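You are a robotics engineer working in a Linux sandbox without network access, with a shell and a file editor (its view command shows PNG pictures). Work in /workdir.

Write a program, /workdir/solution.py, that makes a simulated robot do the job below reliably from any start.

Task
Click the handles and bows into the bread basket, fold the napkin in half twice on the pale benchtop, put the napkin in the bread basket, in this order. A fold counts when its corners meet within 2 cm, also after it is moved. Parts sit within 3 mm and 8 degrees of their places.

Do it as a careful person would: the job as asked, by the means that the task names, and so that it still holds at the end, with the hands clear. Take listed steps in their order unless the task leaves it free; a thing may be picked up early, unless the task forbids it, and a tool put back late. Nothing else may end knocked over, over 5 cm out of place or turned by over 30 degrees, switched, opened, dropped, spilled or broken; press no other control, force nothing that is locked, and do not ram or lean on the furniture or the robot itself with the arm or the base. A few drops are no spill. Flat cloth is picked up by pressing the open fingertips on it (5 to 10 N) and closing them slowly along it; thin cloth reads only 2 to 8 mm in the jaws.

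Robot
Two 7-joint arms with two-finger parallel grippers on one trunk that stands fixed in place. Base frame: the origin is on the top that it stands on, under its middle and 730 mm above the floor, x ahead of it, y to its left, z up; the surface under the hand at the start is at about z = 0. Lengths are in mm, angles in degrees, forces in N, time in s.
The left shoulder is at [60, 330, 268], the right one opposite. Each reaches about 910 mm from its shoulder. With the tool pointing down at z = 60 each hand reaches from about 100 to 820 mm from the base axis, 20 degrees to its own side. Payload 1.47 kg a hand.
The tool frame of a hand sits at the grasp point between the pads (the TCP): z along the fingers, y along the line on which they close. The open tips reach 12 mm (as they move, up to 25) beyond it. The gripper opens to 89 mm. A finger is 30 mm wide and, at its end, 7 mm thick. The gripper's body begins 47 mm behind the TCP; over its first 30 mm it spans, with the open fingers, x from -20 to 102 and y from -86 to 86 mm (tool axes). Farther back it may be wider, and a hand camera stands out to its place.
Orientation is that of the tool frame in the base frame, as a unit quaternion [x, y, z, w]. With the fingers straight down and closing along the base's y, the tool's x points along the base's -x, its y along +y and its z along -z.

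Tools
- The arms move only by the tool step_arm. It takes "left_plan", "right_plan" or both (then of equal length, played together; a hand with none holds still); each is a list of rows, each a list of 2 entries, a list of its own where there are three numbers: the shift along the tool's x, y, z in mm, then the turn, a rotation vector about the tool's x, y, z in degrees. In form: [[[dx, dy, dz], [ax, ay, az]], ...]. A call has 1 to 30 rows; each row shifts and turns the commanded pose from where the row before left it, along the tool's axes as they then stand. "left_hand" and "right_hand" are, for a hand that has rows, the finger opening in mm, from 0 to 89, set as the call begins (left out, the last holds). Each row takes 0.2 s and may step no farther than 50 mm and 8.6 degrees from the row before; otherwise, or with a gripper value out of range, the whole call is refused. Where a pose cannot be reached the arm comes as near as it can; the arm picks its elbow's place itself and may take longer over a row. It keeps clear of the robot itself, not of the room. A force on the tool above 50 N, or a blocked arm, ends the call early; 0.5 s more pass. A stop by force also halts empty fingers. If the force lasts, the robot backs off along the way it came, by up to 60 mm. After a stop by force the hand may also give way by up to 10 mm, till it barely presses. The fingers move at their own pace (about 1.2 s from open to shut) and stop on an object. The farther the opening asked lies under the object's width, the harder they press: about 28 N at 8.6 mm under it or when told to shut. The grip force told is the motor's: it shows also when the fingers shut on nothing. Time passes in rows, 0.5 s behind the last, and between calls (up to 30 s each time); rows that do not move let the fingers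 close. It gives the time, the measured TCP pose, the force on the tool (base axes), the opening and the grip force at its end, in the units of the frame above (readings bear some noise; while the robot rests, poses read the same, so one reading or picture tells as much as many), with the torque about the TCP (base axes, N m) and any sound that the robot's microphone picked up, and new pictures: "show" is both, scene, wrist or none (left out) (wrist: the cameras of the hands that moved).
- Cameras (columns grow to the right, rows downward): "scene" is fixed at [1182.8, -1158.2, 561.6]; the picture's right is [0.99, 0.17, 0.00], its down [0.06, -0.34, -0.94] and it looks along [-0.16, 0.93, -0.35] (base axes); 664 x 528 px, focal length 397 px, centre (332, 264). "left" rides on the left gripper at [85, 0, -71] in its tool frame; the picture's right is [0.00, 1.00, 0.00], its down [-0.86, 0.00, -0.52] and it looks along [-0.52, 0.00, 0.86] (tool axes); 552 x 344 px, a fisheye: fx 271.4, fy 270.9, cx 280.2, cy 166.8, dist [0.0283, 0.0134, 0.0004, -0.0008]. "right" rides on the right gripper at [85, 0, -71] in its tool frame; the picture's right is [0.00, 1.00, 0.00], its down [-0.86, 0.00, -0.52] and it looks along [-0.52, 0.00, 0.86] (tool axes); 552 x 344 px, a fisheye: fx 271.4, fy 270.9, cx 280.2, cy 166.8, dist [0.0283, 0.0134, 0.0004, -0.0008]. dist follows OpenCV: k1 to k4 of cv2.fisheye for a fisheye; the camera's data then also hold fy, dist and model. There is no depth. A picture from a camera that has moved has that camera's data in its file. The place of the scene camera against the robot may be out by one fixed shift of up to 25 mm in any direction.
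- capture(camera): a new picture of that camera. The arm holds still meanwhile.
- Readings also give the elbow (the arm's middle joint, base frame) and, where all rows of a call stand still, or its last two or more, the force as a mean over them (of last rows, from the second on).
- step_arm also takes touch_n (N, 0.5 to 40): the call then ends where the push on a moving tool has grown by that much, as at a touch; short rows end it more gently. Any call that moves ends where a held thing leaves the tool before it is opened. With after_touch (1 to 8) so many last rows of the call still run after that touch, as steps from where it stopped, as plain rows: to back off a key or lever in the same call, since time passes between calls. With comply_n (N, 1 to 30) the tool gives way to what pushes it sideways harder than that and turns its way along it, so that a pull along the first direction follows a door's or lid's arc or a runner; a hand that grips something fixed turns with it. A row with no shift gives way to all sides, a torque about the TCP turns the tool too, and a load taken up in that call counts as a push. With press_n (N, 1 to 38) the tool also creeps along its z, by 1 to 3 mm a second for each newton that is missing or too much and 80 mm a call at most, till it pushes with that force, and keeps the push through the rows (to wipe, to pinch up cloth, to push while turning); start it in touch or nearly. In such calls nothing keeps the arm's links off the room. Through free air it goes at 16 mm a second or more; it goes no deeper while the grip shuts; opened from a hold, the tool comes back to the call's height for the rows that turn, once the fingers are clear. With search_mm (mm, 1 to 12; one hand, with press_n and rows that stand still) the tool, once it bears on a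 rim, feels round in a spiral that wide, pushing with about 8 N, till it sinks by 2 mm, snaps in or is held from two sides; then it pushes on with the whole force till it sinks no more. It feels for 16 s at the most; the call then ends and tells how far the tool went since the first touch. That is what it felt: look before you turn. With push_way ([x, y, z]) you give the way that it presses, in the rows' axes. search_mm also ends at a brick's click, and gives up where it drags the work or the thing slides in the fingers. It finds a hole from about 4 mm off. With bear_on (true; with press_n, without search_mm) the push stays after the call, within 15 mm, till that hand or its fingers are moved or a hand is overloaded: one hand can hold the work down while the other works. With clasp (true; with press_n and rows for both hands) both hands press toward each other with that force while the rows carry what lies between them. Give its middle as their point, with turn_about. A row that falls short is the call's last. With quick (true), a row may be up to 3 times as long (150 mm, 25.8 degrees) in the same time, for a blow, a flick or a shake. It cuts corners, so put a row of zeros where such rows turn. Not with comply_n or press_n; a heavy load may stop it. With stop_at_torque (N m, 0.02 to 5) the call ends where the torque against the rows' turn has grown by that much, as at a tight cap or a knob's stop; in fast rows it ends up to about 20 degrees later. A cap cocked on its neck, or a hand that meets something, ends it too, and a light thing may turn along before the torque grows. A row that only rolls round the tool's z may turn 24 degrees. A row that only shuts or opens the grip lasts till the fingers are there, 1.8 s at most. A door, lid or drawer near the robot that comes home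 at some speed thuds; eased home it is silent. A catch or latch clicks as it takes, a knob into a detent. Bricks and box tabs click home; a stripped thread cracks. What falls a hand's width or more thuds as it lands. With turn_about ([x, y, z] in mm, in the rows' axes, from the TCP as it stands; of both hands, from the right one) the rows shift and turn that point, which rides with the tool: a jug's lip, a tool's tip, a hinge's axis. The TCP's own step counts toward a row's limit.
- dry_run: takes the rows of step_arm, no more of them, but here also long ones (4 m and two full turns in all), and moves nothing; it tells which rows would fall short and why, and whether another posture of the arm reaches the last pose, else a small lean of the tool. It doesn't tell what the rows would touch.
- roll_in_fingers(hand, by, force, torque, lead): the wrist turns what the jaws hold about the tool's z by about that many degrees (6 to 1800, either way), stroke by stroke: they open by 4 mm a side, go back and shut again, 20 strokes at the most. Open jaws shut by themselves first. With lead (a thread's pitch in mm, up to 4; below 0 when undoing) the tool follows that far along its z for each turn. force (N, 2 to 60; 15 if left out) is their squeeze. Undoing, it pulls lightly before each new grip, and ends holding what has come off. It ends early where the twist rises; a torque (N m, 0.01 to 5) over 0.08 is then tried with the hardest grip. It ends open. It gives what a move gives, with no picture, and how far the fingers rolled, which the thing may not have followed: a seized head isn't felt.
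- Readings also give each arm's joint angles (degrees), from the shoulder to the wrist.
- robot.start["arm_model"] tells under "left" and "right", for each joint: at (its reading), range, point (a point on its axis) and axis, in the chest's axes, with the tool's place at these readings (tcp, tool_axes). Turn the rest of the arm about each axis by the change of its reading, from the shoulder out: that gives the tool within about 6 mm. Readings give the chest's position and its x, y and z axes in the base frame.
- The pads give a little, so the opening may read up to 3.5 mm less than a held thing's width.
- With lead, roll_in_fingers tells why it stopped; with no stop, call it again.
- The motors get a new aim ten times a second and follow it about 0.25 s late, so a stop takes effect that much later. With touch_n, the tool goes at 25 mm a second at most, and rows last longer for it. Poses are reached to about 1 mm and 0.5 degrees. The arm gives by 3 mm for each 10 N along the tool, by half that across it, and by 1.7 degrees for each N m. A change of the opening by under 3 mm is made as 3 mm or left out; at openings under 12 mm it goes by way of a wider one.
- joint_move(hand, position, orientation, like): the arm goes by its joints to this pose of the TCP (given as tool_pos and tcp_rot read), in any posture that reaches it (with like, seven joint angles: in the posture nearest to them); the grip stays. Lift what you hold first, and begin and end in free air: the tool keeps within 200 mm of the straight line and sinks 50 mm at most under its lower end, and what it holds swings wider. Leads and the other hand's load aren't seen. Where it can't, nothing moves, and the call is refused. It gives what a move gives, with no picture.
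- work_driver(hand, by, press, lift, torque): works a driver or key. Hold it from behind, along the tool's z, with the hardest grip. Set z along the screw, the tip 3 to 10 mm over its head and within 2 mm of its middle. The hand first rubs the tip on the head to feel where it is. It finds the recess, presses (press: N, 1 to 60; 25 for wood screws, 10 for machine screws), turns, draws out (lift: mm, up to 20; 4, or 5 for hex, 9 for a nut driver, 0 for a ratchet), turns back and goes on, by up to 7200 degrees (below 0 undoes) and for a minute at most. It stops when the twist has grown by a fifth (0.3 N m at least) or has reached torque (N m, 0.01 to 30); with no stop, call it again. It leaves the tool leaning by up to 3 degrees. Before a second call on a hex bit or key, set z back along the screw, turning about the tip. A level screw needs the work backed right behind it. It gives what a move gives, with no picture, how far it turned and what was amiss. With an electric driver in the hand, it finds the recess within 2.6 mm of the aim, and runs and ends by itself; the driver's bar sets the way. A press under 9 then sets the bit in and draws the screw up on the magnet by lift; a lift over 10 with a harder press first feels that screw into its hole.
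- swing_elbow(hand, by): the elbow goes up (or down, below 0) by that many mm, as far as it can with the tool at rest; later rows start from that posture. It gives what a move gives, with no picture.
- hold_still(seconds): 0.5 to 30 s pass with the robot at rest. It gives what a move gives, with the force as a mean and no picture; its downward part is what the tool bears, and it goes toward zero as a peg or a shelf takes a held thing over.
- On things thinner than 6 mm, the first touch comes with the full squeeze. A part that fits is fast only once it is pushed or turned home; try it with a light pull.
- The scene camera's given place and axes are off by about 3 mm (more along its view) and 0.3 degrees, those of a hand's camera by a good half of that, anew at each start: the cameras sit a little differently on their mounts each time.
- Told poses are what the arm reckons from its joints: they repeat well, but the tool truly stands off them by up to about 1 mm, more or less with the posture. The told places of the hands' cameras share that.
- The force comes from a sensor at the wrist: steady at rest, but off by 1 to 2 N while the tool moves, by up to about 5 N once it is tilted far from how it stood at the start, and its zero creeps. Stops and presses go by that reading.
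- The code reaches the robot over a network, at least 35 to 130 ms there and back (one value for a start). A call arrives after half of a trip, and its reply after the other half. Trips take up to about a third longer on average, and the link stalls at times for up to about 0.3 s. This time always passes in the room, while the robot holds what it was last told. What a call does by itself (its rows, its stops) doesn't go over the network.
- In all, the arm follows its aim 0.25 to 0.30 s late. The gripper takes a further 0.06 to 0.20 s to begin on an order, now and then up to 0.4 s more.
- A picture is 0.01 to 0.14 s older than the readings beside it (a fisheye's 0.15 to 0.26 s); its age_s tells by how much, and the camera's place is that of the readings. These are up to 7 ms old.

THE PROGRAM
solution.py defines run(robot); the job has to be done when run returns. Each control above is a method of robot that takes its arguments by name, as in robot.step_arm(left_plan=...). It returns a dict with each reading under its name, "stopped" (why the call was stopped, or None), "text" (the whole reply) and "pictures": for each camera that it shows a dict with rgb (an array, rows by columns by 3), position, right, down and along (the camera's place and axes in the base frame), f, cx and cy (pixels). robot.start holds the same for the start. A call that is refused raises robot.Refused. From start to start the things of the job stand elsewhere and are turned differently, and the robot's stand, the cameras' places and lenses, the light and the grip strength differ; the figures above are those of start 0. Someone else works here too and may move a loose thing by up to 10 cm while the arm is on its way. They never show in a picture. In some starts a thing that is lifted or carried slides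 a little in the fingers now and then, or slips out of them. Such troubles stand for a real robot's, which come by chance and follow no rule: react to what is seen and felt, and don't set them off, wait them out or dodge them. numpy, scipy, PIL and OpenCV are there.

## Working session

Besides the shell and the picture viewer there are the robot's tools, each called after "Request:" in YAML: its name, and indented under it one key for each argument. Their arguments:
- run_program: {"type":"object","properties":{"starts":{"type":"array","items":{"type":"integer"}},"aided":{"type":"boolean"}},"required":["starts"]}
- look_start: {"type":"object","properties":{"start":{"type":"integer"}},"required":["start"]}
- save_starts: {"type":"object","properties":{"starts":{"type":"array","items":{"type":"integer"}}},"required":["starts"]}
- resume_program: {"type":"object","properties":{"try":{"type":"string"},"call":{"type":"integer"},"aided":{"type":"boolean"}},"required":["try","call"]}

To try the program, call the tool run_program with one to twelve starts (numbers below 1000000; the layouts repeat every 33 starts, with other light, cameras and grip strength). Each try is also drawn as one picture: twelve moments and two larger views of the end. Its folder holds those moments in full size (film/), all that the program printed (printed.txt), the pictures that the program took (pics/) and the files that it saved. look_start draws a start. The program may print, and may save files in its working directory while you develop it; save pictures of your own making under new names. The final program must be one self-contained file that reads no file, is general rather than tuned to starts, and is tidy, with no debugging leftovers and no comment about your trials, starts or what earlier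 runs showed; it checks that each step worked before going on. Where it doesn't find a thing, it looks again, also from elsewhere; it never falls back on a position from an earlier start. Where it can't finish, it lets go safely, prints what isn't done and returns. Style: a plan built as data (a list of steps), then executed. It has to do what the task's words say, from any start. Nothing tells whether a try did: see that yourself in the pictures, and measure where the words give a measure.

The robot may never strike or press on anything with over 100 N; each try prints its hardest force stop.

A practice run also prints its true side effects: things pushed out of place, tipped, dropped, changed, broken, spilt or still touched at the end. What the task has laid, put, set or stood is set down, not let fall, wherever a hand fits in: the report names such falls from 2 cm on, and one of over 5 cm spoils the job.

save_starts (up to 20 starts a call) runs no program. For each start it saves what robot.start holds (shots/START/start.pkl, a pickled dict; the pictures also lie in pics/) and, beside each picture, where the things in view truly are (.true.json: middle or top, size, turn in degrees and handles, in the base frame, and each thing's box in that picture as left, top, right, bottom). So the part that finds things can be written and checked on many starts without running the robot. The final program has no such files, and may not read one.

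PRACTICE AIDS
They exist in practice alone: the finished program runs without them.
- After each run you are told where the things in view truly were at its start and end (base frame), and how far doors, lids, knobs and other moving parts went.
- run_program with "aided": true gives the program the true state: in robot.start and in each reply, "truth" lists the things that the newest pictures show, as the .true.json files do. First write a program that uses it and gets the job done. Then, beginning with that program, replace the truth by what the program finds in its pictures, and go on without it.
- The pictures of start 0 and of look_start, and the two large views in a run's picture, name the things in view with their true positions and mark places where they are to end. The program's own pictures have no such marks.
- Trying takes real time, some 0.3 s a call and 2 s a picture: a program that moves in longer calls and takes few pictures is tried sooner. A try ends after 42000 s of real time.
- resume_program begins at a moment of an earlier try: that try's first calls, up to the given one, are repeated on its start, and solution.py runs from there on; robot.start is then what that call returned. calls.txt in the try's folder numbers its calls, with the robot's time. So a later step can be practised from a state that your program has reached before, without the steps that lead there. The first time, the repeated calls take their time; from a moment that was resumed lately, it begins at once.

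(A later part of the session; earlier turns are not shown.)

```bash
cd /workdir && cat src/h_scene.py src/f_things.py src/x_steps.py src/z_run.py
```

```text
# ---------------------------------------------------------------- the scene

class Grip(NamedTuple):
    """A way to hold a part, in the part's frame."""
    point: tuple          # where the fingers take it
    turns: list           # that take x to a line on which they may close, with their costs
    most_roll: int        # how far the hand may be rolled about that line against the pegs
    width: float          # the jaws read up to a quarter less
    opening: float        # with which they come and go
    face: np.ndarray      # points round the grip on which a pad may bear
    holds: list           # where the point may lie on the pads: off their middle and back from their tips
    under: float = np.inf      # the height that the fingertips have to stay under


class Kind(NamedTuple):
    name: str
    grips: list           # the best first
    shape: np.ndarray     # points on its outside
    rests: dict           # the tilts at which it may be let go on the bench, with their costs
    pegs: list            # where they begin
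    doubt: tuple          # how far they may be off when it is held: along the rim and across it
    dabs: int             # how often their holes are felt for before it is taken anew

    @property
    def box(self):
        return Box(level((self.shape.max(0) + self.shape.min(0)) / 2, 0), np.ptp(self.shape, axis=0) / 2)


FIRM = 4      # the cost of a grip that just bears setting a part in
STALK = np.outer((-4, -2, 0, 2, 4), UP)
BY_TOP = Grip((0, 0, 48.5), [(turn([angle, 0, 0]) @ turn([0, 0, 90]), abs(angle) / 10) for angle in (0, 20, -20)], 40,
              11, 34, np.zeros((1, 3)), [(0, 14)])
BY_FOOT = Grip((40, 0, 12), [(np.eye(3), 0)], 120, 14, 30, STALK, [(0, 6), (10.5, 3.7), (-10.5, 3.7), (0, 3)])
BY_ROPE = Grip((0, 0, 48.5), [(turn([0, 90, 0]), FIRM)], 180, 11, 40, np.zeros((1, 3)), [(0, 10), (0, 5), (0, 2)])
BY_SIDES = Grip((0, 0, 0), [(turn([0, 0, 90]), 0)], 40, 18, 50, STALK, [(0, 9)])
BY_LOOPS = Grip((0, 0, 0), [(np.eye(3), 0)], 180, BOW_LENGTH, 58, np.array([(0, y, z) for y in range(-9, 10, 2) for z in (-3, -1, 1, 3)]),
                list(itertools.product((0, 6, -6, 11, -11, 15, -15), (8, 6.5, 5, 3.5, 2, 0, -2))))
BY_STEM = Grip((0, 0, -8), [(turn([0, 0, angle]), FIRM) for angle in range(0, 180, 30)], 180, 12, 24, STALK,
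               list(itertools.product((0, 12, -12), (8, 5, 2, 0))), under=-4.5)
HANDLE = Kind("handle", [BY_TOP, BY_FOOT, BY_ROPE], ARCH, {HANDLE_REST: 0}, [(-40, 0, 0), (40, 0, 0)], (7, 3.5), 120)
TWINE_BOW = Kind("bow", [BY_LOOPS, BY_STEM], BOW, {66: 0, 78: 0, 90: 1, 100: 10, 180: 30}, [(0, 0, -12)], (3, 5), 50)
PEG_LENGTH = 11


class Seat:
    def __init__(self, name, kind, place):
        self.name, self.kind, self.place = name, kind, place      # place: of its part, in the basket's frame


SEATS = [Seat(f"{name} handle", HANDLE, level([x, 0, RIM_Z], 90)) for name, x in (("left", RIM), ("right", -RIM))] + [
    Seat(f"{name} bow", TWINE_BOW, level([x, RIM, RIM_Z + 12], 0)) for name, x in (("left", 70), ("middle", 0), ("right", -70))]
RACK = [level([x, 0, 22], 90) for x in (-60, -110)]      # the handles on the board
BOARD_BOXES = [Box(level([0, 0, 4], 0), (130, 60, 4)), Box(level([50, 0, 11], 0), (57, 47, 11)), Box(level([-85, 0, 11], 0), (37, 52, 11))]
BASKET_BOXES = [Box(level([0, 0, 0], 0), (125, 125, 4))] + [
    Box(level(RIM * way(yaw) + RIM_Z / 2 * UP, yaw), (7.5, 125, RIM_Z / 2)) for yaw in (0, 90, 180, 270)]
LOOKOUTS = [(u, depth, 0) for depth in (200, 450) for u in (-340, 340, 0)]      # from these all of the bench is seen
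CLOSE_UP = ((-70, -25), (70, -25), (0, 45))                                       # the camera's shifts for a look in depth
SWEEP = ((-70, -55), (70, -55), (70, 55), (-70, 55))


class Scene:
    """Finds things and keeps where they were last seen."""

    def __init__(self, rig):
        self.rig = rig
        self.board = self.basket = self.napkin_at = self.heap = None
        self.rack, self.racked = list(RACK), list(RACK)      # where on the board handles may stand, and where they do
        self.bows, self.filled = [], []                      # the loose bows, and the seats with a part

    @property
    def yaw(self):
        return heading(self.rig.bench.R[:, 0])

    @property
    def area(self):
        """The frame, on the bench's front edge, of the free part beside the basket."""
        bench = self.rig.bench
        basket, board = bench.to_own([self.basket.p, self.board.p])[:, 0]
        return bench.shifted((basket + 304 * np.sign(board - basket)) * bench.R[:, 0])

    def basket_gap(self, points):
        return np.abs(self.basket.to_own(points)[..., :2]).max(-1) - 125

    def mark(self, without=None):
        """Tells the rig what stands on the bench, but for the part at a pose."""
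        groups = [(self.board, BOARD_BOXES), (self.basket, BASKET_BOXES)] + [(bow, [TWINE_BOW.box]) for bow in self.bows]
        groups += [(self.board.carrying(place), [HANDLE.box]) for place in self.racked]
        groups += [(self.basket.carrying(seat.place), [seat.kind.box]) for seat in self.filled]
        self.rig.boxes = [Box(frame.carrying(box.pose), box.half) for frame, boxes in groups for box in boxes
                          if without is None or len(boxes) > 1 or norm(frame.p - without.p) > 10]
        self.rig.boxes += [self.heap] if self.heap else []

    def forget_heap(self):
        self.heap = None
        self.mark()

    def places(self, *first):
        """Where to look for a thing: at these places, then all over the bench."""
        return [at_height(p, 0) for p in first] + list(self.rig.bench.to_base(LOOKOUTS))

    def find_bench(self):
        """Finds the bench's front edge and its ends; if need be, the hands turn their cameras."""
        rig = self.rig
        views = [View(rig.robot.start["pictures"][arm.name], arm.opening) for arm in rig.arms]
        for lean in (-25, 50, 0):
            bench, score = locate(views, BENCH_EDGES, level([450, 0, 0], 90), (1900, 1300), np.arange(-60, 61, 2))
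            if score > 0.1:
                rig.bench = bench
                return
            rig.glide_all({arm: [turned(arm.pose, [0, lean, 0])] for arm in rig.arms})
            views += [rig.see(arm) for arm in rig.arms]
        raise Setback("the bench's edge is not in view")

    def survey(self):
        """Finds the bench and what is on it, and how the cameras sit on the hands."""
        self.find_bench()
        views, middle = [], self.rig.bench.carrying(level([0, 300, 0], 0))
        for row in np.reshape(self.places(), (2, -1, 3)):
            for place in row:
                with contextlib.suppress(Setback):
                    views += self.rig.look(place, 400)
            self.board, board = locate(views, BOARD_EDGES, middle, (1200, 640), np.arange(0, 360, 4))
            self.basket, basket = locate(views, BASKET_EDGES, middle, (1200, 640), np.arange(-45, 45, 3))
            if min(board, basket) > 0.35:
                break
        self.napkin_at = middle.p
        with contextlib.suppress(Setback):
            pose, size = Cloth(views, middle, (1200, 640), 2).rectangle(self.yaw)
            self.napkin_at, self.heap = pose.p, Box(pose, (*size / 2, 40))
        self.mark()
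        self.find_board()
        views = self.find_basket()
        self.basket = max((turned(self.basket, [0, 0, yaw]) for yaw in (0, 90, 180, 270)),
                          key=lambda pose: sum(dark_spot(views, p)[1] for p in pose.to_base(HOLES)))
        self.mark()
        for arm in sorted(self.rig.arms, key=lambda arm: arm.parked):
            views = []
            for yaw, distance in ((0, 240), (120, 330), (240, 280)):
                with contextlib.suppress(Setback):
                    views += self.rig.look(at_height(self.basket.p, RIM_Z), distance, arms=[arm], yaws=range(yaw, yaw + 90, 30))
            arm.mount = true_mount(views, self.basket)

    def check_found(self):
        if self.basket_gap(self.board.p) < 50:
            raise Setback("the basket and the board are not told apart")

    def find(self, name, edges, last, turns, distance, **how):
        """The pose of a thing and a view from right above it."""
        places = self.places(last.p)
        while places and len(places) < 12:
            place = places.pop(0)
            with contextlib.suppress(Setback):
                views = self.rig.look(place, distance, **how)
                pose, score = locate(views, edges, Pose(place, last.R), (700, 700), turns)
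                if score > 0.35 and apart(pose.p, place) < 50:
                    return pose, views
                places[:0] = [pose.p] if score > 0.35 else []
            distance = 340
        raise Setback(f"the {name} is nowhere to be seen")

    def find_board(self, **how):
        self.board, views = self.find("handle board", BOARD_EDGES, self.board, np.arange(0, 360, 4), 270, **how)
        self.mark()
        return views

    def find_basket(self, **how):
        self.basket, views = self.find("basket", BASKET_EDGES, self.basket, np.arange(-45, 45, 3), 330, shifts=((0, -40), (0, 60)), **how)
        self.mark()
        return views

    def find_seat(self, seat, arm, yaw):
        """Finds the basket and then, from close by, where exactly a seat's holes are."""
        self.find_basket(arms=[arm])
        holes = self.basket.to_base(seat.place.to_base(seat.kind.pegs))
        with contextlib.suppress(Setback):
            views = self.rig.look(holes.mean(0), 210, arms=[arm], yaws=yaw + np.array([0, -30, 30, -60, 60]))
            spots, depths = zip(*(dark_spot(views, p) for p in holes))
            if min(depths) > DARK:
                self.basket = self.basket.shifted(np.mean(spots - holes, 0))

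    def find_racked(self, **how):
        """Finds the board; a handle stands in its rack where no hole is seen empty. Of holes out of view nothing new is known."""
        views = self.find_board(**how)
        depths = [max(dark_spot(views, p)[1] for p in self.board.carrying(place).to_base(HANDLE.pegs)) for place in self.rack]
        self.racked = [place for place, depth in zip(self.rack, depths)
                       if depth < 0.4 and (depth > 0 or any(place is known for known in self.racked))]
        self.mark()

    def fallen_handle_near(self, place, distance, reach, least):
        views = self.rig.look(place, distance, SWEEP if distance > 250 else CLOSE_UP)
        for view, seat in itertools.product(views, self.filled):
            view.hide(self.basket.carrying(seat.place).to_base(seat.kind.shape))
        guesses = [locate([view], ARCH_EDGES, level(place, 0), (2 * reach, 2 * reach), np.arange(0, 360, 10))[0] for view in views]
        handle, score = max((handle_at(views, guess) for guess in guesses), key=lambda found: found[1])
        if score < least:
            raise Setback("no handle lies there")
        return handle

    def find_fallen_handle(self, *first):
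        """It is plain to see on the bench and in the basket, but faint on the board's wood."""
        plain = [(place, 280, 0.4) for place in self.places(*first, self.board.p, self.basket.p)]
        for place, reach, least in plain + [(self.board.p, 140, 0.2)]:
            with contextlib.suppress(Setback):
                handle = self.fallen_handle_near(place, 310, reach, least)
                return self.fallen_handle_near(at_height(handle.p, 0), 230, 80, least)
        raise Setback("the fallen handle is nowhere to be seen")

    def look_at_bows(self, place, distance):
        """Brings the loose bows round a place up to date; gives the bows, loose or not, that are close to it."""
        views = self.rig.look(place, distance, SWEEP if distance > 250 else CLOSE_UP)
        seen = [bow for bow in bows_in(views) if apart(bow.p, place) < 0.7 * distance]
        seated = [self.basket.to_base(seat.place.p) for seat in self.filled]
        self.bows = [bow for bow in self.bows if apart(bow.p, place) > 0.25 * distance and all(apart(bow.p, new.p) > 20 for new in seen)]
        self.bows += [bow for bow in seen if all(norm(bow.p - p) > 30 for p in seated)]
        self.mark()
        return [bow for bow in seen if apart(bow.p, place) < 60]

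    def find_bows(self, *first):
        """Looks round till it knows of a loose bow."""
        for place in self.places(*first, self.board.to_base([60, 0, 0]), self.basket.p):
            if not self.bows:
                with contextlib.suppress(Setback):
                    self.look_at_bows(place, 320)
        if not self.bows:
            raise Setback("no loose bow is to be seen")


# ---------------------------------------------------------------- seeing bench, board and basket

def outline(x0, x1, y0, y1, z, warmer, brighter):
    """Points on a level rectangle: place, inward normal, and how warmth and brightness rise toward the inside."""
    xs, ys = (np.linspace(a + 4, b - 4, int((b - a) / 5)) for a, b in ((x0, x1), (y0, y1)))
    return np.array([(x, y, z, 0, n, 0, warmer, brighter) for y, n in ((y0, 1), (y1, -1)) for x in xs]
                    + [(x, y, z, n, 0, 0, warmer, brighter) for x, n in ((x0, 1), (x1, -1)) for y in ys])


RIM, RIM_Z = 117.5, 46     # from the basket's middle to the middle of its rim, and the rim's height
DARK = 0.25                # how much darker than the rim an empty hole is at least
BENCH_EDGES = outline(-615, 615, 0, BENCH_DEPTH, 0, 1, 0.3)
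BENCH_EDGES = BENCH_EDGES[BENCH_EDGES[:, 1] < 450]
BOARD_EDGES = np.vstack([outline(-130, 130, -60, 60, 7, 0.8, -0.5), outline(-7, 107, -47, 47, 22, 0.3, 1),
                         outline(-122, -48, -52, 52, 22, 0.2, 0.6)])
BASKET_EDGES = np.vstack([outline(-125, 125, -125, 125, RIM_Z, 1, 0), outline(-110, 110, -110, 110, RIM_Z, 0, -0.5)])
HOLES = np.array([(x, y, RIM_Z) for x in (-RIM, RIM) for y in (-40, 40)] + [(x, RIM, RIM_Z) for x in (-70, 0, 70)])


def agreement(views, edges, pose, reach):
    """How well the views show some edges at a pose, from -1 to 1; what no view shows counts nothing."""
    total = weight = 0
    for view in views:
        points = pose.to_base([edges[:, :3] + reach * edges[:, 3:6], edges[:, :3] - reach * edges[:, 3:6]])
        inside, outside = view.sample(points, view.tones)
        seen = view.sample(points, view.free).min(0)
        total, weight = total + seen * (np.tanh((inside - outside) / 0.2) * edges[:, 6:]).sum(1), weight + seen
    return (total / np.maximum(weight, 1)).sum() / np.abs(edges[:, 6:]).sum()


def locate(views, edges, frame, size, yaws):
    """The pose, within a patch of the bench, at which the views show some edges best, and how well they do."""
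    plan = Plan(frame.lifted_to(edges[:, 2].mean()), size, 4)
    slopes, weight = 0, 0
    for view in views:
        seen = plan.grow(view.sample(plan.points, view.free) > 0.99, -12)[..., None]
        down, across = np.gradient(blur(view.sample(plan.points, view.tones), 1.2), axis=(0, 1))
        slopes, weight = slopes + seen * np.tanh(np.dstack([across, down]) / 0.06), weight + seen
    reach = int(norm(edges[:, :2]).max() / plan.cell) + 2
    slopes = np.pad(slopes / np.maximum(weight, 1), [(reach, reach)] * 2 + [(0, 0)]).astype(np.float32)
    matches = []
    for yaw in yaws:
        R, model = turn([0, 0, yaw]), np.zeros((2 * reach + 1, 2 * reach + 1, 4), np.float32)
        column, row = (edges[:, :3] @ R.T / plan.cell + reach).round().astype(int).T[:2]
        np.add.at(model, (row, column), ((edges[:, 3:6] @ R.T)[:, :2, None] * edges[:, None, 6:]).reshape(-1, 4))
        matches.append((*cv2.minMaxLoc(cv2.matchTemplate(slopes, model, cv2.TM_CCORR))[1::2], yaw))
    _, at, yaw = max(matches)
    return refine(views, edges, level(plan.place(at), yaw + heading(frame.R[:, 0])))


def refine(views, edges, pose):
    x = np.r_[pose.p[:2], heading(pose.R[:, 0])]
    for step in (5, 1.5):
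        x = optimize.minimize(lambda x: -agreement(views, edges, level([*x[:2], 0], x[2]), step), x, method="Nelder-Mead",
                              options=dict(initial_simplex=x + step * np.eye(4, 3) * [1, 1, 0.4], xatol=0.03)).x
    pose = level([*x[:2], 0], x[2])
    return pose, agreement(views, edges, pose, 3)


def dark_spot(views, p):
    """The darkest small spot near a point of the basket's rim, and how much darker it is than the rim round it."""
    plan = Plan(level(p, 0), (24, 24), 0.25)
    images = [view.sample(plan.points, view.tones)[..., 1] for view in views if view.sample(plan.points, view.free).min() > 0.99]
    if not images:
        return p, 0
    image = np.mean(images, 0)
    depth = np.where(apart(plan.points, p) < 3.5, blur(image, 14) - blur(image, 6), -1)
    return plan.points[np.unravel_index(depth.argmax(), depth.shape)], depth.max()


def true_mount(views, basket):
    """Where a camera sits against its told place, from views of the basket's holes from several sides."""
    sightings = []
    for view in views:
        spots = [dark_spot([view], p) for p in refine([view], BASKET_EDGES, basket)[0].to_base(HOLES)]
        sightings += [(view, hole, view.rays(view.pixels(p)) @ view.eye.R) for hole, (p, depth) in zip(HOLES, spots) if depth > DARK]

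    def misses(x):
        mount, pose = Pose(x[:3], turn(x[3:6])), basket.carrying(level([x[6], x[7], 0], x[8]))
        own = [(view.eye.carrying(mount).to_own(pose.to_base(hole)), ray) for view, hole, ray in sightings]
        return np.r_[np.ravel([np.cross(p, ray) for p, ray in own]) / 0.7, x[:3] / 1.5, x[3:6] / 0.25, x[6:] / 20]

    x = optimize.least_squares(misses, np.zeros(9), loss="soft_l1").x
    return Pose(x[:3], turn(x[3:6]))


# ---------------------------------------------------------------- the plan

class Step(NamedTuple):
    goal: str
    work: Callable        # does the step
    check: Callable       # raises Setback if the result isn't right
    recover: Callable     # frees the hands after a setback
    tries: int
    back: int = 0         # how many steps to go back after a setback


def make_plan(scene, parts, napkin):
    return [
        Step("find the things on the bench", scene.survey, scene.check_found, parts.let_go, tries=3),
        *[Step(f"click in the {seat.name}", functools.partial(parts.click_in, seat),
               functools.partial(parts.check_clicked, seat), parts.recover, tries=16) for seat in SEATS],
        Step("spread the napkin", napkin.spread, napkin.check_spread, napkin.put_down, tries=12),
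        Step("fold the napkin in half", napkin.fold_once, napkin.check_strip, napkin.put_down, tries=6, back=1),
        Step("fold it in half again", napkin.fold_again, napkin.check_square, napkin.put_down, tries=5, back=2),
        Step("lay it in the basket", napkin.put_in_basket, napkin.check_in_basket, napkin.put_down, tries=3, back=3),
    ]


def execute(rig, plan):
    """Works through the steps; gives those that remain undone."""
    index, setbacks = 0, [0] * len(plan)
    while index < len(plan):
        step = plan[index]
        rig.begin_try(again=setbacks[index] > 0)
        try:
            step.work()
            step.check()
            print(f"done: {step.goal}")
            index += 1
        except Setback as setback:
            print(f"setback ({step.goal}): {setback}")
            with contextlib.suppress(Setback):
                step.recover()
            setbacks[index] += 1
            if setbacks[index] >= step.tries:
                break
            index -= step.back
    return plan[index:]


def run(robot):
    scene = Scene(Rig(robot))
    parts, napkin = PartsWork(scene), NapkinWork(scene)
    undone = execute(scene.rig, make_plan(scene, parts, napkin))
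    if undone:
        with contextlib.suppress(Setback):
            parts.let_go()
        print("not done: " + "; ".join(step.goal for step in undone))
```

```bash
cd /workdir && sed -n 1,330p src/m_napkin.py
```

```text
# ---------------------------------------------------------------- handling the napkin

NARROW_PINCH = 32         # takes the top layer
WIDE_PINCH = 58           # takes all layers
PLEAT = 1.4, 13           # what the jaws read on a pleat, at least and at most
NESTED = 3.5, 6           # the same on two pleats, one right inside the other
INSET = 16                # of a pinch at a corner: from one hem ...
LIP = 25                  # ... and from the hem that its ridge runs along
BROAD_LIP = 52            # leaves the corner flat, and a cuff that is heavy enough to fall open again
HEM_SPAN = 280            # between two hands that hold the ends of a hem
LONGEST_SPAN = 350
OPEN, TANGLED = 0.68, 0.28     # shares of its area that the napkin covers: at least, when it lies open, and at most, when tangled
# Ways of the hands, as depths from the bench's edge and heights. Drawn over the edge, a hem can't tuck under.
LAYING_OUT = [(130, 300), (70, 380), (-25, 350), (-25, 230), (90, 195), (240, 115), (287, 50)]
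DANGLING = [(130, 370), (60, 370), (60, 320), (220, 160), (310, 50)]
FOLDING = [(90, 200), (-25, 195), (-25, 132), (45, 118), (140, 52), (160, 36)]
# A way through the basket, as distances from its middle and heights.
OVER_THE_RIM = [(-160, 215), (-160, 150), (-90, 135), (-10, 105), (35, 55), (52, 40)]


class OutOfReach(Setback):
    """No way was found to begin a move, and nothing has been touched."""


class Pinch(NamedTuple):
    p: np.ndarray
    ridge: float          # heading of the pleat; it forms best along the weave
    width: float = NARROW_PINCH

    def poses(self):
        return [Pose(at_height(self.p, tip_depth(self.width)), pointing(self.ridge + flip)) for flip in (0, 180)]


class Hold(NamedTuple):
    """How the napkin hangs between both hands."""
    facings: dict         # of the hands' cameras, from the bench's length
    span: float


def tilted(pose, vector):
    """The pose turned about the shut fingertips."""
    tip = pose.to_base([0, 0, tip_depth(0)])
    return Pose(tip + turn(vector) @ (pose.p - tip), turn(vector) @ pose.R)


class NapkinWork:
    """Spreads the napkin, folds it twice and lays it in the basket."""

    def __init__(self, scene):
        self.scene, self.rig = scene, scene.rig
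        self.left, self.right = self.rig.arms
        self.cloth = self.hem = None
        self.loose = None                      # once it is folded: the heading of its loose corners
        self.made = []                         # the moves toward opening it, since it was last folded or shaken out
        self.spent = []                        # where the last hand let go while the other held on

    @property
    def free_arms(self):
        return [arm for arm in self.rig.arms if not arm.stays]

    @property
    def keeper(self):
        return next((arm for arm in self.rig.arms if arm.stays), None)

    def look(self, distance=420, shifts=in_a_row(-100, 0, 100)):
        """Finds the napkin as it lies now, with a hand that doesn't hold it; gives the views."""
        for place in self.scene.places(self.scene.napkin_at):
            with contextlib.suppress(Setback):
                views, target = [], place
                for _ in range(3):
                    views += self.rig.look(target, distance, shifts, self.free_arms)
                    self.cloth = Cloth(views, level(place, self.scene.yaw))
                    self.scene.napkin_at = place = at_height(self.cloth.middle, 0)
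                    if self.keeper or not len(self.cloth.cut):
                        break
                    target = at_height(place + self.cloth.cut[len(self.cloth.cut) // 2], 0) / 2
                return views
            if self.keeper:
                break
        raise Setback("the napkin is nowhere to be seen")

    def find_corners(self):
        """Looks at the napkin, and once more at each tip in front that fewer than two views show."""
        views, area = self.look(), self.scene.area
        if self.keeper and self.cloth.cover > OPEN:
            return []
        for tip in self.cloth.tips():
            patch = Plan(level(tip, 0), (40, 40), 10).points
            if area.to_own(tip)[1] < area.to_own(self.cloth.middle)[1] and sum(view.shows(patch) for view in views) < 2:
                with contextlib.suppress(Setback):
                    views += self.rig.look(tip, 330, in_a_row(-60, 60), self.free_arms)
        self.cloth = Cloth(views, self.cloth.plan.frame)
        return agreeing(views, self.cloth.plan.frame)

    # ---- pinching

    def gather(self, grips, width, to=0, push=7):
        """Presses the open fingertips on the cloth, draws them together and eases off."""
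        rig = self.rig
        rig.play({arm: [STILL] for arm in grips}, opening=width)
        rig.glide_all({arm: [pose.lifted_to(tip_depth(width) - 8)] for arm, pose in grips.items()}, stride=5, touch_n=4)
        rig.play({arm: [STILL] * 4 for arm in grips}, press_n=push)
        rig.play({arm: [STILL] * 2 for arm in grips}, opening=to, press_n=push)
        rig.glide_all({arm: [pose.lifted_to(arm.pose.p[2] + 7 + 0.3 * push)] for arm, pose in grips.items()})

    def pinch(self, arm, pose, width):
        for wider in (0, 8, 16):
            self.rig.reach(arm, pose.shifted(35 * UP), opening=width + wider)
            self.gather({arm: pose}, width + wider)
            if PLEAT[0] <= arm.opening < PLEAT[1]:
                return
            self.let_go([arm], width, rise=20)
        raise Setback("the fingers did not get hold of the napkin")

    def pinch_both_layers(self, grips):
        """A pleat that is first gathered loosely takes the lower layer up with it."""
        self.gather(grips, 40, to=14)
        self.gather(grips, 44)

    def carry(self, paths, stride=22, **options):
        stopped = self.rig.glide_all(paths, stride=stride, **options)
        if min(arm.opening for arm in paths) < EMPTY:
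            raise Setback("the napkin has left the fingers")
        if stopped and "touch_n" not in options:
            raise Setback(f"the napkin could not be carried: {stopped}")

    def let_go(self, arms, opening=34, rise=70):
        for _ in range(3):
            self.rig.play({arm: [STILL] * 2 for arm in arms}, opening=opening)
            if min(arm.opening for arm in arms) > opening - 6:
                break
            self.rig.glide_all({arm: [arm.pose.shifted(8 * UP)] for arm in arms})
        self.rig.glide_all({arm: [arm.pose.shifted(-rise * arm.pose.R[:, 2])] for arm in arms}, stride=20)
        for arm in arms:
            arm.stays = False

    def put_down(self):
        """Gets the empty hands out of the way, lays whatever hangs from the fingers on the bench and lets go."""
        rig, area = self.rig, self.scene.area
        for arm in rig.arms:
            arm.stays = EMPTY < arm.opening < 15
        for arm in rig.arms:
            with contextlib.suppress(Setback):
                rig.park(arm)
        holding = [arm for arm in rig.arms if arm.stays]
        if holding:
            aside, depth, z = area.to_own(np.mean([arm.pose.p for arm in holding], 0))
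            if z > 140 or depth < 20:
                self.scene.napkin_at = area.to_base([0, 160, 0])
                shift = area.R @ [np.clip(aside, -90, 90) - aside, 240 - depth, 0]
                rig.glide_all({arm: [arm.pose.lifted_to(max(z, 240)), arm.pose.shifted(shift / 2).lifted_to(220)] for arm in holding}, stride=22)
                rig.glide_all({arm: [self.clear(arm.pose.shifted(shift / 2).lifted_to(60))] for arm in holding}, stride=5, touch_n=12)
            self.let_go(holding)

    def clear(self, pose):
        """The pose, raised till the hand touches nothing that stands on the bench."""
        return pose if self.fits([pose], 36) else self.clear(pose.shifted(8 * UP))

    def fits(self, poses, opening):
        """Whether the hand touches nothing in these poses but the bench or the basket's floor."""
        poses = [pose.lifted_to(max(pose.p[2], 35)) if self.scene.basket_gap(pose.p) < 0 else pose for pose in poses]
        return all(room(pose, opening, self.rig.boxes) > 5 for pose in poses)

    # ---- with one hand

    def take_single(self, pinches, route):
        """Takes the napkin at the handiest of some pinches, given with their costs; route yields ways on, with theirs."""
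        def ways(pinch):
            for arm, pose in itertools.product(self.rig.arms, pinch.poses()):
                if self.fits([pose], pinch.width) and np.isfinite(arm.strain(pose)):
                    yield from cheapest((cost + arm.strain(pose.lifted_to(LOW_TRAVEL_Z), pose, *onward), (arm, pinch, pose, onward))
                                        for cost, onward in route(arm, pose) if self.fits(between(pose, *onward), 30))[:1]

        for _, (arm, pinch, pose, onward) in best_first(pinches, ways):
            if self.rig.try_travel(arm, pose, *onward):
                self.pinch(arm, pose, pinch.width)
                return arm, onward
        raise OutOfReach("no hand can take the napkin where it lies")

    def draw_out(self, ends):
        """Draws a bundle by its nearest end to where both hands get at it, no part of it past the bench's edge, and holds on."""
        area = self.scene.area
        front = area.to_own(self.cloth.outline)[:, 1].min()

        def route(arm, pose):
            depth = max(50, area.to_own(pose.p)[1] - front + 25)
            for (cost, aside), twist in itertools.product(enumerate((125, 70)), (0, 45, -45)):
                end = Pose(area.to_base([aside * arm.side, depth, 50]), turn([0, 0, twist]) @ pose.R)
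                yield 2 * cost + abs(twist) / 45, [pose.lifted_to(65), end]

        pinches = [(area.to_own(end.p)[1] / 25 + end.doubt / 3, end.pinch(self.cloth.middle)) for end in ends]
        arm, onward = self.take_single(pinches, route)
        self.carry({arm: onward})
        self.scene.napkin_at = onward[1].p + 150 * unit(onward[0].p - onward[1].p)
        arm.stays, self.spent = True, []

    def draw_aside(self, corners):
        """Draws the open napkin by a front corner, away from what keeps a hand off the other one."""
        area = self.scene.area

        def goal(p):
            return area.to_base([135 * np.sign(area.to_own(p)[0]), 55, 45])

        pinches = [corner_pinch(corner, corner.p - np.sign(area.to_own(corner.p)[0]) * area.R[:, 0])
                   for corner in corners if corner.score > 0.94 and area.to_own(corner.p)[1] < 90]
        pinches = [(-apart(pinch.p, goal(pinch.p)) / 5, pinch) for pinch in pinches if abs(area.to_own(pinch.p)[0]) < 115]
        arm, onward = self.take_single(pinches, lambda arm, pose: [(0, [pose.lifted_to(45), Pose(goal(pose.p), pose.R)])])
        self.lay({arm: onward}, 1)

    def dangle(self, ends):
        """Hangs the napkin from its top layer alone, so that tangles fall out, draws it out on the bench and holds on."""
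        def route(arm, pose):
            facing = heading(-pose.R[:, 0]) - self.scene.yaw
            for span, twist in itertools.product((200, 40), (0, 90, -90)):
                yield (200 - span) / 100 + abs(twist) / 45, [pose.lifted_to(300), *self.track(arm, facing + twist, -span / 2, DANGLING[:3]),
                                                             *self.track(arm, facing + twist, span, DANGLING[3:])]

        def cost(end):
            return end.doubt if self.loose is None else abs(wrap(heading(end.p - self.cloth.middle) - self.loose)) / 10

        pinches = [(cost(end), end.pinch(self.cloth.middle, deeper=25)) for end in ends]
        arm, onward = self.take_single(pinches + [(15, self.cloth.pinch_near(self.cloth.middle))], route)
        self.loose, self.made, self.scene.napkin_at = None, [], self.scene.area.to_base([0, 170, 0])
        self.carry({arm: onward}, stride=18)
        arm.stays, self.spent = True, []

    # ---- with both hands

    def eased(self, arm, pose, axis):
        """The pose, leant about an axis as far as eases the arm; upright where the fingertips are near the bench."""
        leant = {lean: tilted(pose, lean * axis) for lean in (range(-45, 46, 15) if pose.p[2] > 40 else [0])}
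        return next(best_first([(2 + (lean / 28) ** 2, lean) for lean in leant],
                               lambda lean: [(min(arm.strain(leant[lean]), 1e3) - 2, leant[lean])]))[1]

    def track(self, arm, facing, span, stops):
        """A hand's poses through some depths and heights over the work area."""
        area = self.scene.area
        poses = [area.carrying(Pose(np.array([arm.side * span / 2, depth, z]), pointing(facing))) for depth, z in stops]
        return [self.clear(self.eased(arm, pose, area.R[:, 0])) for pose in poses]

    def abreast(self, hold, stops):
        return {arm: self.track(arm, hold.facings[arm], hold.span, stops) for arm in self.rig.arms}

    def ways_abreast(self, grips, stops, wrings):
        """Yields the costs, paths and holds with which both hands can go from some grips through some stops."""
        arms = self.rig.arms
        left, right = (grips[arm][0].p for arm in arms)
        twist, span, middle = wrap(self.scene.yaw - heading(left - right)), apart(left, right), (left + right) / 2
        centre, halfway = at_height((middle + self.scene.area.to_base([0, stops[0][0], 0])) / 2, 0), turn([0, 0, twist / 2])

        def ways(option):
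            arm, pose, wring = option
            facing = 90 * round(wrap(heading(-pose.R[:, 0]) + twist - self.scene.yaw) / 90) + wring
            path = [pose, pose.lifted_to(LOW_TRAVEL_Z), Pose(centre + halfway @ at_height(pose.p - middle, 200), halfway @ pose.R),
                    *self.track(arm, facing, span - abs(wring) / 6, stops[:1]), *self.track(arm, facing, max(span, 260), stops[1:])]
            return [(arm.strain(*path), (abs(wring) / 20, path, facing))]

        options = [[(abs(wring) / 20, (arm, pose, wring)) for pose in grips[arm] for wring in wrings
                    if self.fits([pose], NARROW_PINCH) and np.isfinite(arm.strain(pose))] for arm in arms]
        if abs(twist) < 135 and all(options):
            for pair in itertools.product(*(itertools.islice(best_first(some, ways), 2) for some in options)):
                costs, paths, facings = zip(*(found for _, found in pair))
                yield sum(costs) + self.rig.strain(dict(zip(arms, paths))), dict(zip(arms, paths)), Hold(dict(zip(arms, facings)), span)

    def take_pair(self, choices, stops, wrings=(0,)):
        """Takes the napkin with both hands and lifts it. Each choice gives a cost and the pinches of the hands that are free."""
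        rig = self.rig

        def ways(pinches):
            self.left.stays = self.right.stays = False
            grips = {arm: pinches[arm].poses() if arm in pinches else [arm.pose] for arm in rig.arms}
            return [(cost, (paths, hold, pinches)) for cost, paths, hold in self.ways_abreast(grips, stops, wrings) if cost < 30]

        def stand_over(arm, path):
            arm.stays = False
            arm.stays = any(rig.try_travel(arm, path[0].shifted(aside * arm.side * way(self.scene.yaw)).lifted_to(110), path[0].lifted_to(110),
                                           onward=path) for aside in (0, 70, 140))
            if arm.stays:
                rig.reach(arm, path[0].lifted_to(110))
            return arm.stays

        keepers = [arm.stays for arm in rig.arms]
        for _, (paths, hold, pinches) in itertools.islice(best_first(choices, ways), 6):
            for order in itertools.permutations(sorted(pinches, key=lambda arm: arm.parked)):
                self.left.stays, self.right.stays = keepers
                if all(stand_over(arm, paths[arm]) for arm in order) and rig.can_glide({arm: path[:4] for arm, path in paths.items()}):
                    for arm in order:
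                        self.pinch(arm, paths[arm][0], pinches[arm].width)
                    self.left.stays = self.right.stays = False
                    self.carry({arm: path[1:4] for arm, path in paths.items()}, stride=20)
                    return hold
        self.left.stays, self.right.stays = keepers
        raise OutOfReach("the two hands do not get at the napkin")

    def draw_taut(self, hold, stop, span, stride):
        """Draws the hands apart, to a span at the most, till the napkin pulls; gives the hold as it is then."""
        self.carry(self.abreast(hold._replace(span=span), [stop]), stride=stride, touch_n=4)
        return hold._replace(span=(self.left.pose.p - self.right.pose.p) @ self.scene.area.R[:, 0])

    def hang(self, choices, lip=LIP):
        """Hangs the napkin taut between both hands and draws it onto the bench."""
        stops = [(depth - (lip - LIP) * (depth > 200), z) for depth, z in LAYING_OUT]
        hold = self.take_pair(choices, stops, wrings=(0, 90, -90))
        self.loose, self.scene.napkin_at = None, self.scene.area.to_base([0, 170, 0])
        hold = self.draw_taut(hold, stops[0], LONGEST_SPAN, stride=5)
        self.carry(self.abreast(hold._replace(span=hold.span - 6), stops[1:]))

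    def hang_by_hem(self, hem):
        pinches = [corner_pinch(corner, other.p, INSET, BROAD_LIP) for corner, other in (hem, hem[::-1])]
        self.hang([(0, dict(zip(self.rig.arms, pinches)))], BROAD_LIP)
        self.let_go(self.rig.arms, 45)

    def peel(self, corners):
        """Lifts the top corner off the twice folded napkin, as one turns a page, and hangs it from that and the next."""
        area, (corner,) = self.scene.area, corners
        side = np.sign(area.R[:, 0] @ (corner.p - self.cloth.middle))
        pinch = corner_pinch(corner, corner.p - side * area.R[:, 0], INSET + 3, BROAD_LIP)

        def route(arm, pose):
            end = Pose(at_height(pose.p + area.R @ [-120 * side, 90, 0], 70), turn([0, 0, 60 * side]) @ pose.R)
            return [(0, [pose.lifted_to(70), end])] if arm.side != side else []

        arm, onward = self.take_single([(0, pinch)], route)
        self.loose, arm.stays = None, True
        self.carry({arm: onward})
        with contextlib.suppress(OutOfReach):
            self.hang([(0, {self.rig.other(arm): pinch})], BROAD_LIP)
        self.put_down()

    def hang_by_pair(self, pairs):
```

```bash
cd /workdir && sed -n 330,612p src/m_napkin.py
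```

```text
    def hang_by_pair(self, pairs):
        """The hand with the thinner pleat holds on."""
        self.hang([(cost, dict(zip(self.rig.arms, pair))) for cost, pair in pairs])
        self.hand_over(max(self.rig.arms, key=lambda arm: arm.opening))

    def hang_by_side(self, pairs):
        """A cuff along a side falls out only once that side hangs down."""
        self.hang_by_pair([(cost, (a, b)) for cost, (a, b) in pairs if abs(wrap(heading(a.p - b.p) - self.scene.yaw, 180)) > 50])

    def hang_on(self, pinches):
        keeper = self.keeper
        self.hang([(cost, {self.rig.other(keeper): pinch}) for cost, pinch in pinches])
        self.hand_over(keeper)

    def hand_over(self, giver):
        self.spent = [giver.pose.p]
        self.let_go([giver], 45)
        self.rig.other(giver).stays = True

    # ---- steps

    def next_moves(self, corners):
        """The moves that may open the napkin further as it lies, the best first, each with its arguments."""
        cover, ends = self.cloth.cover, loose_ends(self.cloth, corners, self.scene.area)
        hangs = [move for move in self.made if move in (self.hang_by_hem, self.hang_by_pair, self.hang_by_side, self.hang_on)]
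        is_open = cover > OPEN
        stuck = len(hangs) >= (12 if is_open else 6 if cover > TANGLED else 1)
        if self.keeper:
            return [(self.hang_on, [] if is_open or stuck else next_pinches(ends, self.keeper.pose.p, self.spent)), (self.put_down,)]
        neighbours, others = pinch_pairs(ends, is_open)
        if stuck:
            moves = []
        elif is_open:
            promising = self.hem and (flat_behind(self.cloth, self.hem) or hangs[-1:] != [self.hang_by_hem])
            moves = [(promising, self.hang_by_hem, self.hem),
                     (self.draw_aside not in self.made[-2:], self.draw_aside, corners),
                     (len(hangs) > 2 and {self.hang_on, self.hang_by_side}.isdisjoint(hangs[-2:]), self.hang_by_side, neighbours),
                     (self.hem, self.hang_by_hem, self.hem),
                     (True, self.hang_by_pair, neighbours + others)]
        elif self.loose is not None:
            loose = self.loose_corners()
            moves = [(self.scene.basket_gap(self.cloth.middle) > 0, self.hang_by_hem if len(loose) == 2 else self.peel, loose)]
        else:
            moves = [(True, self.hang_by_pair, neighbours),
                     (self.draw_out not in self.made[-2:], self.draw_out, ends),
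                     (True, self.hang_by_pair, others)]
        return [move for fitting, *move in moves if fitting] + [(self.dangle, ends)]

    def spread(self):
        """Hangs the napkin from corner after corner, till it has hung from a straight hem and shows the opposite one straight."""
        self.scene.forget_heap()
        self.rig.flip_cost = 6
        for _ in range(12):
            corners = self.find_corners()
            self.hem = front_hem(self.cloth, corners, self.scene.yaw) if self.cloth.cover > OPEN else None
            straight = [move == self.hang_by_hem for move in [None] + self.made]
            if self.hem and flat_behind(self.cloth, self.hem) and all(straight[-1 if is_neat(self.hem) else -3:]):
                return
            for move, *arguments in self.next_moves(corners):
                with contextlib.suppress(OutOfReach):
                    move(*arguments)
                    self.made.append(move)
                    break
            else:
                break
        self.hem = None

    def check_spread(self):
        if not self.hem:
            raise Setback("the napkin would not open out")

    def fold(self, hold):
        """Draws the line that the napkin hangs from taut, so that the halves fall flat together, and lays them on their side."""
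        self.scene.napkin_at = self.scene.area.to_base([0, 95, 0])
        self.lay(self.abreast(self.draw_taut(hold, FOLDING[0], hold.span + 16, stride=1), FOLDING[1:]), 2)

    def fold_once(self):
        """Lifts the napkin by the ends of its centre line."""
        self.made = []
        ends = [self.cloth.centre_line_end(*corners) for corners in (self.hem, self.hem[::-1])]
        pinches = [Pinch(p, heading(ends[0] - ends[1])) for p in ends]
        hold = self.take_pair([(0, dict(zip(self.rig.arms, pinches)))], FOLDING)
        self.loose = self.scene.yaw - 90
        self.fold(hold)

    def way_across(self, middle, span, front, wring):
        """How both hands come to a line across the strip, lift it by that and turn abreast; with the hold that they then have.

        The hand behind turns by the wring less than the line does, for its wrist may not get round."""
        paths, facings = {}, {arm: 90 + 90 * arm.side - front.side * wring * (arm is not front) for arm in self.rig.arms}
        hold = Hold(facings, span - wring / 6)
        for arm, side in ((front, -1), (self.rig.other(front), 1)):
            pose = middle.carrying(Pose(np.array([0, side * span / 2, tip_depth(40)]), pointing(-90 * side)))
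            halfway = Pose(turned(middle, [0, 0, 45 * front.side]).to_base([0, side * hold.span / 2, 200]),
                           turn([0, 0, front.side * (45 - wring / 2 * (side > 0))]) @ pose.R)
            paths[arm] = [pose.shifted(100 * arm.side * middle.R[:, 0] + 20 * pose.R[:, 0]).lifted_to(LOW_TRAVEL_Z), pose.lifted_to(85), pose,
                          pose.lifted_to(195), halfway, *self.track(arm, facings[arm], hold.span, FOLDING)]
        return paths, hold

    def stand_across(self, middle, span):
        """Brings both hands to either side of a line across the strip; gives the one in front, a way on for both and their hold."""
        rig = self.rig

        def ways(option):
            paths, hold = self.way_across(middle, span, *option)
            return [(rig.strain(paths), (option[0], paths, hold))]

        options = [(wring / 15, (front, wring)) for front in rig.arms for wring in (0, 30, 45, 60, 75, 90)]
        for _, (front, paths, hold) in itertools.islice(best_first(options, ways), 6):
            with contextlib.suppress(Setback):
                if rig.try_travel(front, paths[front][0], onward=paths[front]):
                    rig.reach(front, paths[front][0])
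                    rig.swing_to(rig.other(front), *paths[rig.other(front)])
                    if rig.can_glide(paths):
                        return front, paths, hold
        raise OutOfReach("the two hands do not get at the strip")

    def smooth(self, middle):
        """Presses the shut fingers on the strip to both sides of a pleat and draws that out."""
        rig = self.rig

        def poses(aside, z):
            return {arm: [Pose(middle.to_base([arm.side * aside, 0, z or arm.pose.p[2]]), arm.pose.R)] for arm in rig.arms}

        rig.glide_all({arm: [arm.pose.shifted(92 * arm.side * middle.R[:, 0])] + pose for arm, pose in poses(92, 45).items()}, opening=0)
        rig.glide_all(poses(92, tip_depth(0) - 8), stride=5, touch_n=4)
        rig.play({arm: [STILL] * 4 for arm in rig.arms}, press_n=4)
        rig.glide_all(poses(144, None), stride=10, press_n=4)
        rig.glide_all(poses(144, LOW_TRAVEL_Z))

    def fold_again(self):
        """The same across the middle of the strip, once the hand at the hems feels both layers."""
        rig = self.rig
        for _ in range(5):
            strip, size = self.cloth.rectangle(self.scene.yaw)
            hems, crease = (self.cloth.halfway(strip.to_base([0, side * (size[1] / 2 - 25), 0]), heading(strip.R[:, 0])) for side in (-1, 1))
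            middle = level(at_height((hems + crease) / 2, 0), heading(crease - hems) - 90)
            front, paths, hold = self.stand_across(middle, size[1] - 23)
            rig.glide_all({arm: [path[1], path[2].lifted_to(45)] for arm, path in paths.items()}, opening=40)
            self.pinch_both_layers({arm: path[2] for arm, path in paths.items()})
            if self.has_both_layers(front):
                break
            self.let_go(rig.arms, rise=45)
            self.smooth(middle)
            self.check_strip()
        else:
            raise Setback("the fingers did not get hold of both layers")
        self.carry({arm: path[3:6] for arm, path in paths.items()}, stride=15)
        self.loose = self.scene.yaw - 90 + 45 * front.side
        self.fold(hold)
        rig.glide_all({arm: [arm.pose.shifted(60 * arm.side * self.scene.area.R[:, 0]).lifted_to(LOW_TRAVEL_Z)] for arm in paths})

    def has_both_layers(self, front):
        return NESTED[0] <= front.opening < NESTED[1] and self.rig.other(front).opening < NESTED[1]

    def put_in_basket(self):
        """Takes the folded napkin by its last fold and draws it into the basket over the front rim."""
        self.scene.find_basket()
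        self.look(330, in_a_row(-60, 60))
        square, size = self.cloth.rectangle(self.scene.yaw + 90)
        line = self.scene.basket.carrying(level([0, 0, 0], 90))
        pinch = Pinch(square.to_base([size[0] / 2 - 27, 0, 0]), heading(square.R[:, 1]), WIDE_PINCH)

        def route(arm, pose):
            grip = Pose(np.zeros(3), square.R.T @ pose.R)
            yield 0, [pose.lifted_to(190), *(line.carrying(grip.shifted([x, 0, z] - 15 * grip.R[:, 0])) for x, z in OVER_THE_RIM)]

        arm, onward = self.take_single([(0, pinch)], route)
        self.scene.napkin_at = line.p
        self.lay({arm: onward}, 3)

    def lay(self, paths, pause):
        """Carries the hanging napkin along some paths, lets it come to rest after some of their poses, and lets go."""
        self.carry({arm: path[:pause] for arm, path in paths.items()}, stride=15)
        self.rig.play({arm: [STILL] * 3 for arm in paths})
        self.carry({arm: path[pause:] for arm, path in paths.items()}, stride=15)
        self.let_go(list(paths))

    def loose_corners(self):
        """Of the rectangle that the folded napkin fills; the left one first."""
        frame, size = self.cloth.rectangle(self.scene.yaw)
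        outward = [np.array([x, y, 0]) for x in (1, -1) for y in (-1, 1)]
        return [Corner(frame.to_base(out * at_height(size, 0) / 2), heading(-frame.R @ out), 0, 1)
                for out in outward if unit(frame.R @ out) @ way(self.loose) > 0.6]

    def check_shape(self, length):
        """Makes sure that the napkin lies as a full rectangle: a layer out of line enlarges it or leaves a notch at the loose corners."""
        self.look(330, in_a_row(-60, 60))
        size = self.cloth.rectangle(self.scene.yaw)[1]
        notch = max(apart(corner.p, self.cloth.outline).min() for corner in self.loose_corners())
        shares = size / [length, NAPKIN / 2]
        if shares.min() < 0.96 or shares.max() > 1.085 or notch > 11 or self.cloth.area < 0.88 * size.prod():
            raise Setback(f"the layers do not lie in line: the napkin measures {size.round()}, with a notch of {notch:.0f}")

    def check_strip(self):
        self.check_shape(NAPKIN)

    def check_square(self):
        self.check_shape(NAPKIN / 2)

    def check_in_basket(self):
        self.scene.find_basket()
        self.check_square()
        if self.scene.basket_gap(self.cloth.outline).max() > -10:
            raise Setback("the napkin is not well inside the basket")


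# ---------------------------------------------------------------- choosing where to take the napkin

class End(NamedTuple):
    """A corner of the napkin, or a tip of its outline that may hide one."""
    p: np.ndarray
    doubt: float
    corner: Corner = None
    tip_pinch: Pinch = None

    def pinch(self, toward, deeper=0):
        return corner_pinch(self.corner, toward, INSET + deeper, LIP + deeper) if self.corner else self.tip_pinch


def corner_pinch(corner, toward, inset=INSET, lip=LIP):
    """The pinch has its ridge along the hem that leads toward a place."""
    side = 1 if wrap(heading(toward - corner.p) - corner.inward) > 0 else -1
    along, inward = corner.inward + 45 * side, corner.inward - 45 * side
    return Pinch(corner.p + inset * way(along) + lip * way(inward), along)


def loose_ends(cloth, corners, area):
    ends = [End(corner.p, 100 * max(0, 0.975 - corner.score), corner) for corner in corners[:4]]
    ends += [End(p, 9, None, cloth.pinch_near(p)) for p in cloth.tips() if all(apart(p, end.p) > 50 for end in ends)]
    return [end for end in ends if area.to_own(end.pinch(cloth.middle).p)[1] > 15]


def pinch_pairs(ends, is_open):
    """Pairs of pinches with their costs: those at what seem to be neighbouring corners, and the others.

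    A bundle has opposite corners at its two ends, and their neighbours along its sides."""
    neighbours, others = [], []
    for a, b in itertools.permutations(ends, 2):
        alike = a.corner and b.corner and a.corner.parity == b.corner.parity
        least, most = (190, 335) if is_open else (110, 255)
        if apart(a.p, b.p) > least:
            (others if alike or apart(a.p, b.p) > most else neighbours).append((a.doubt + b.doubt, (a.pinch(b.p), b.pinch(a.p))))
    return neighbours, [(cost + 15, pair) for cost, pair in others]


def next_pinches(ends, held, spent):
    """Pinches, with their costs, for a hand to join the one that holds on.

    After a hang, a corner lies free at the far end; a bundle that has been drawn out has them along its sides."""
    def cost(end):
        far = min(apart(end.p, p) for p in [held] + spent)
        if spent:
            return end.doubt + max(0, HEM_SPAN - far) / 15 if far > 80 and apart(end.p, held) > 160 else np.inf
        return end.doubt + 15 * (far > 235) if far > 110 else np.inf

    return [(cost(end), end.pinch(held)) for end in ends]


def front_hem(cloth, corners, yaw):
    """The left and the right corner, as seen from the bulk of the cloth, of the hem in front, if that lies straight."""
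    for left, right in itertools.permutations(corners, 2):
        along = heading(left.p - right.p)
        if (abs(apart(left.p, right.p) - NAPKIN) < 24 and min(left.score, right.score) > 0.92
                and max(abs(wrap(left.inward - along - 135)), abs(wrap(right.inward - along - 45)), abs(wrap(along - yaw)) / 2) < 20
                and apart(np.linspace(left.p, right.p, 20)[:, None], cloth.outline).min(1).max() < 25):
            return left, right
    return None


def is_neat(hem):
    """Whether neither corner of a hem curls up."""
    left, right = hem
    return left.parity != right.parity and apart(left.p, right.p) > NAPKIN - 3 and min(left.score, right.score) > 0.95


def flat_behind(cloth, hem):
    """Whether a good half of the napkin lies flat and whole behind a hem."""
    left, right = (corner.p for corner in hem)
    frame, half = level((left + right) / 2, heading(left - right)), apart(left, right) / 2
    rim = frame.to_base([(side * half, depth, 0) for side in (1, -1) for depth in range(0, 220, 20)] + [(x, 0, 0) for x in range(-120, 121, 40)])
    return cloth.cover > 0.8 and half > NAPKIN / 2 - 6 and apart(rim[:, None], cloth.outline).min(1).max() < 18
```

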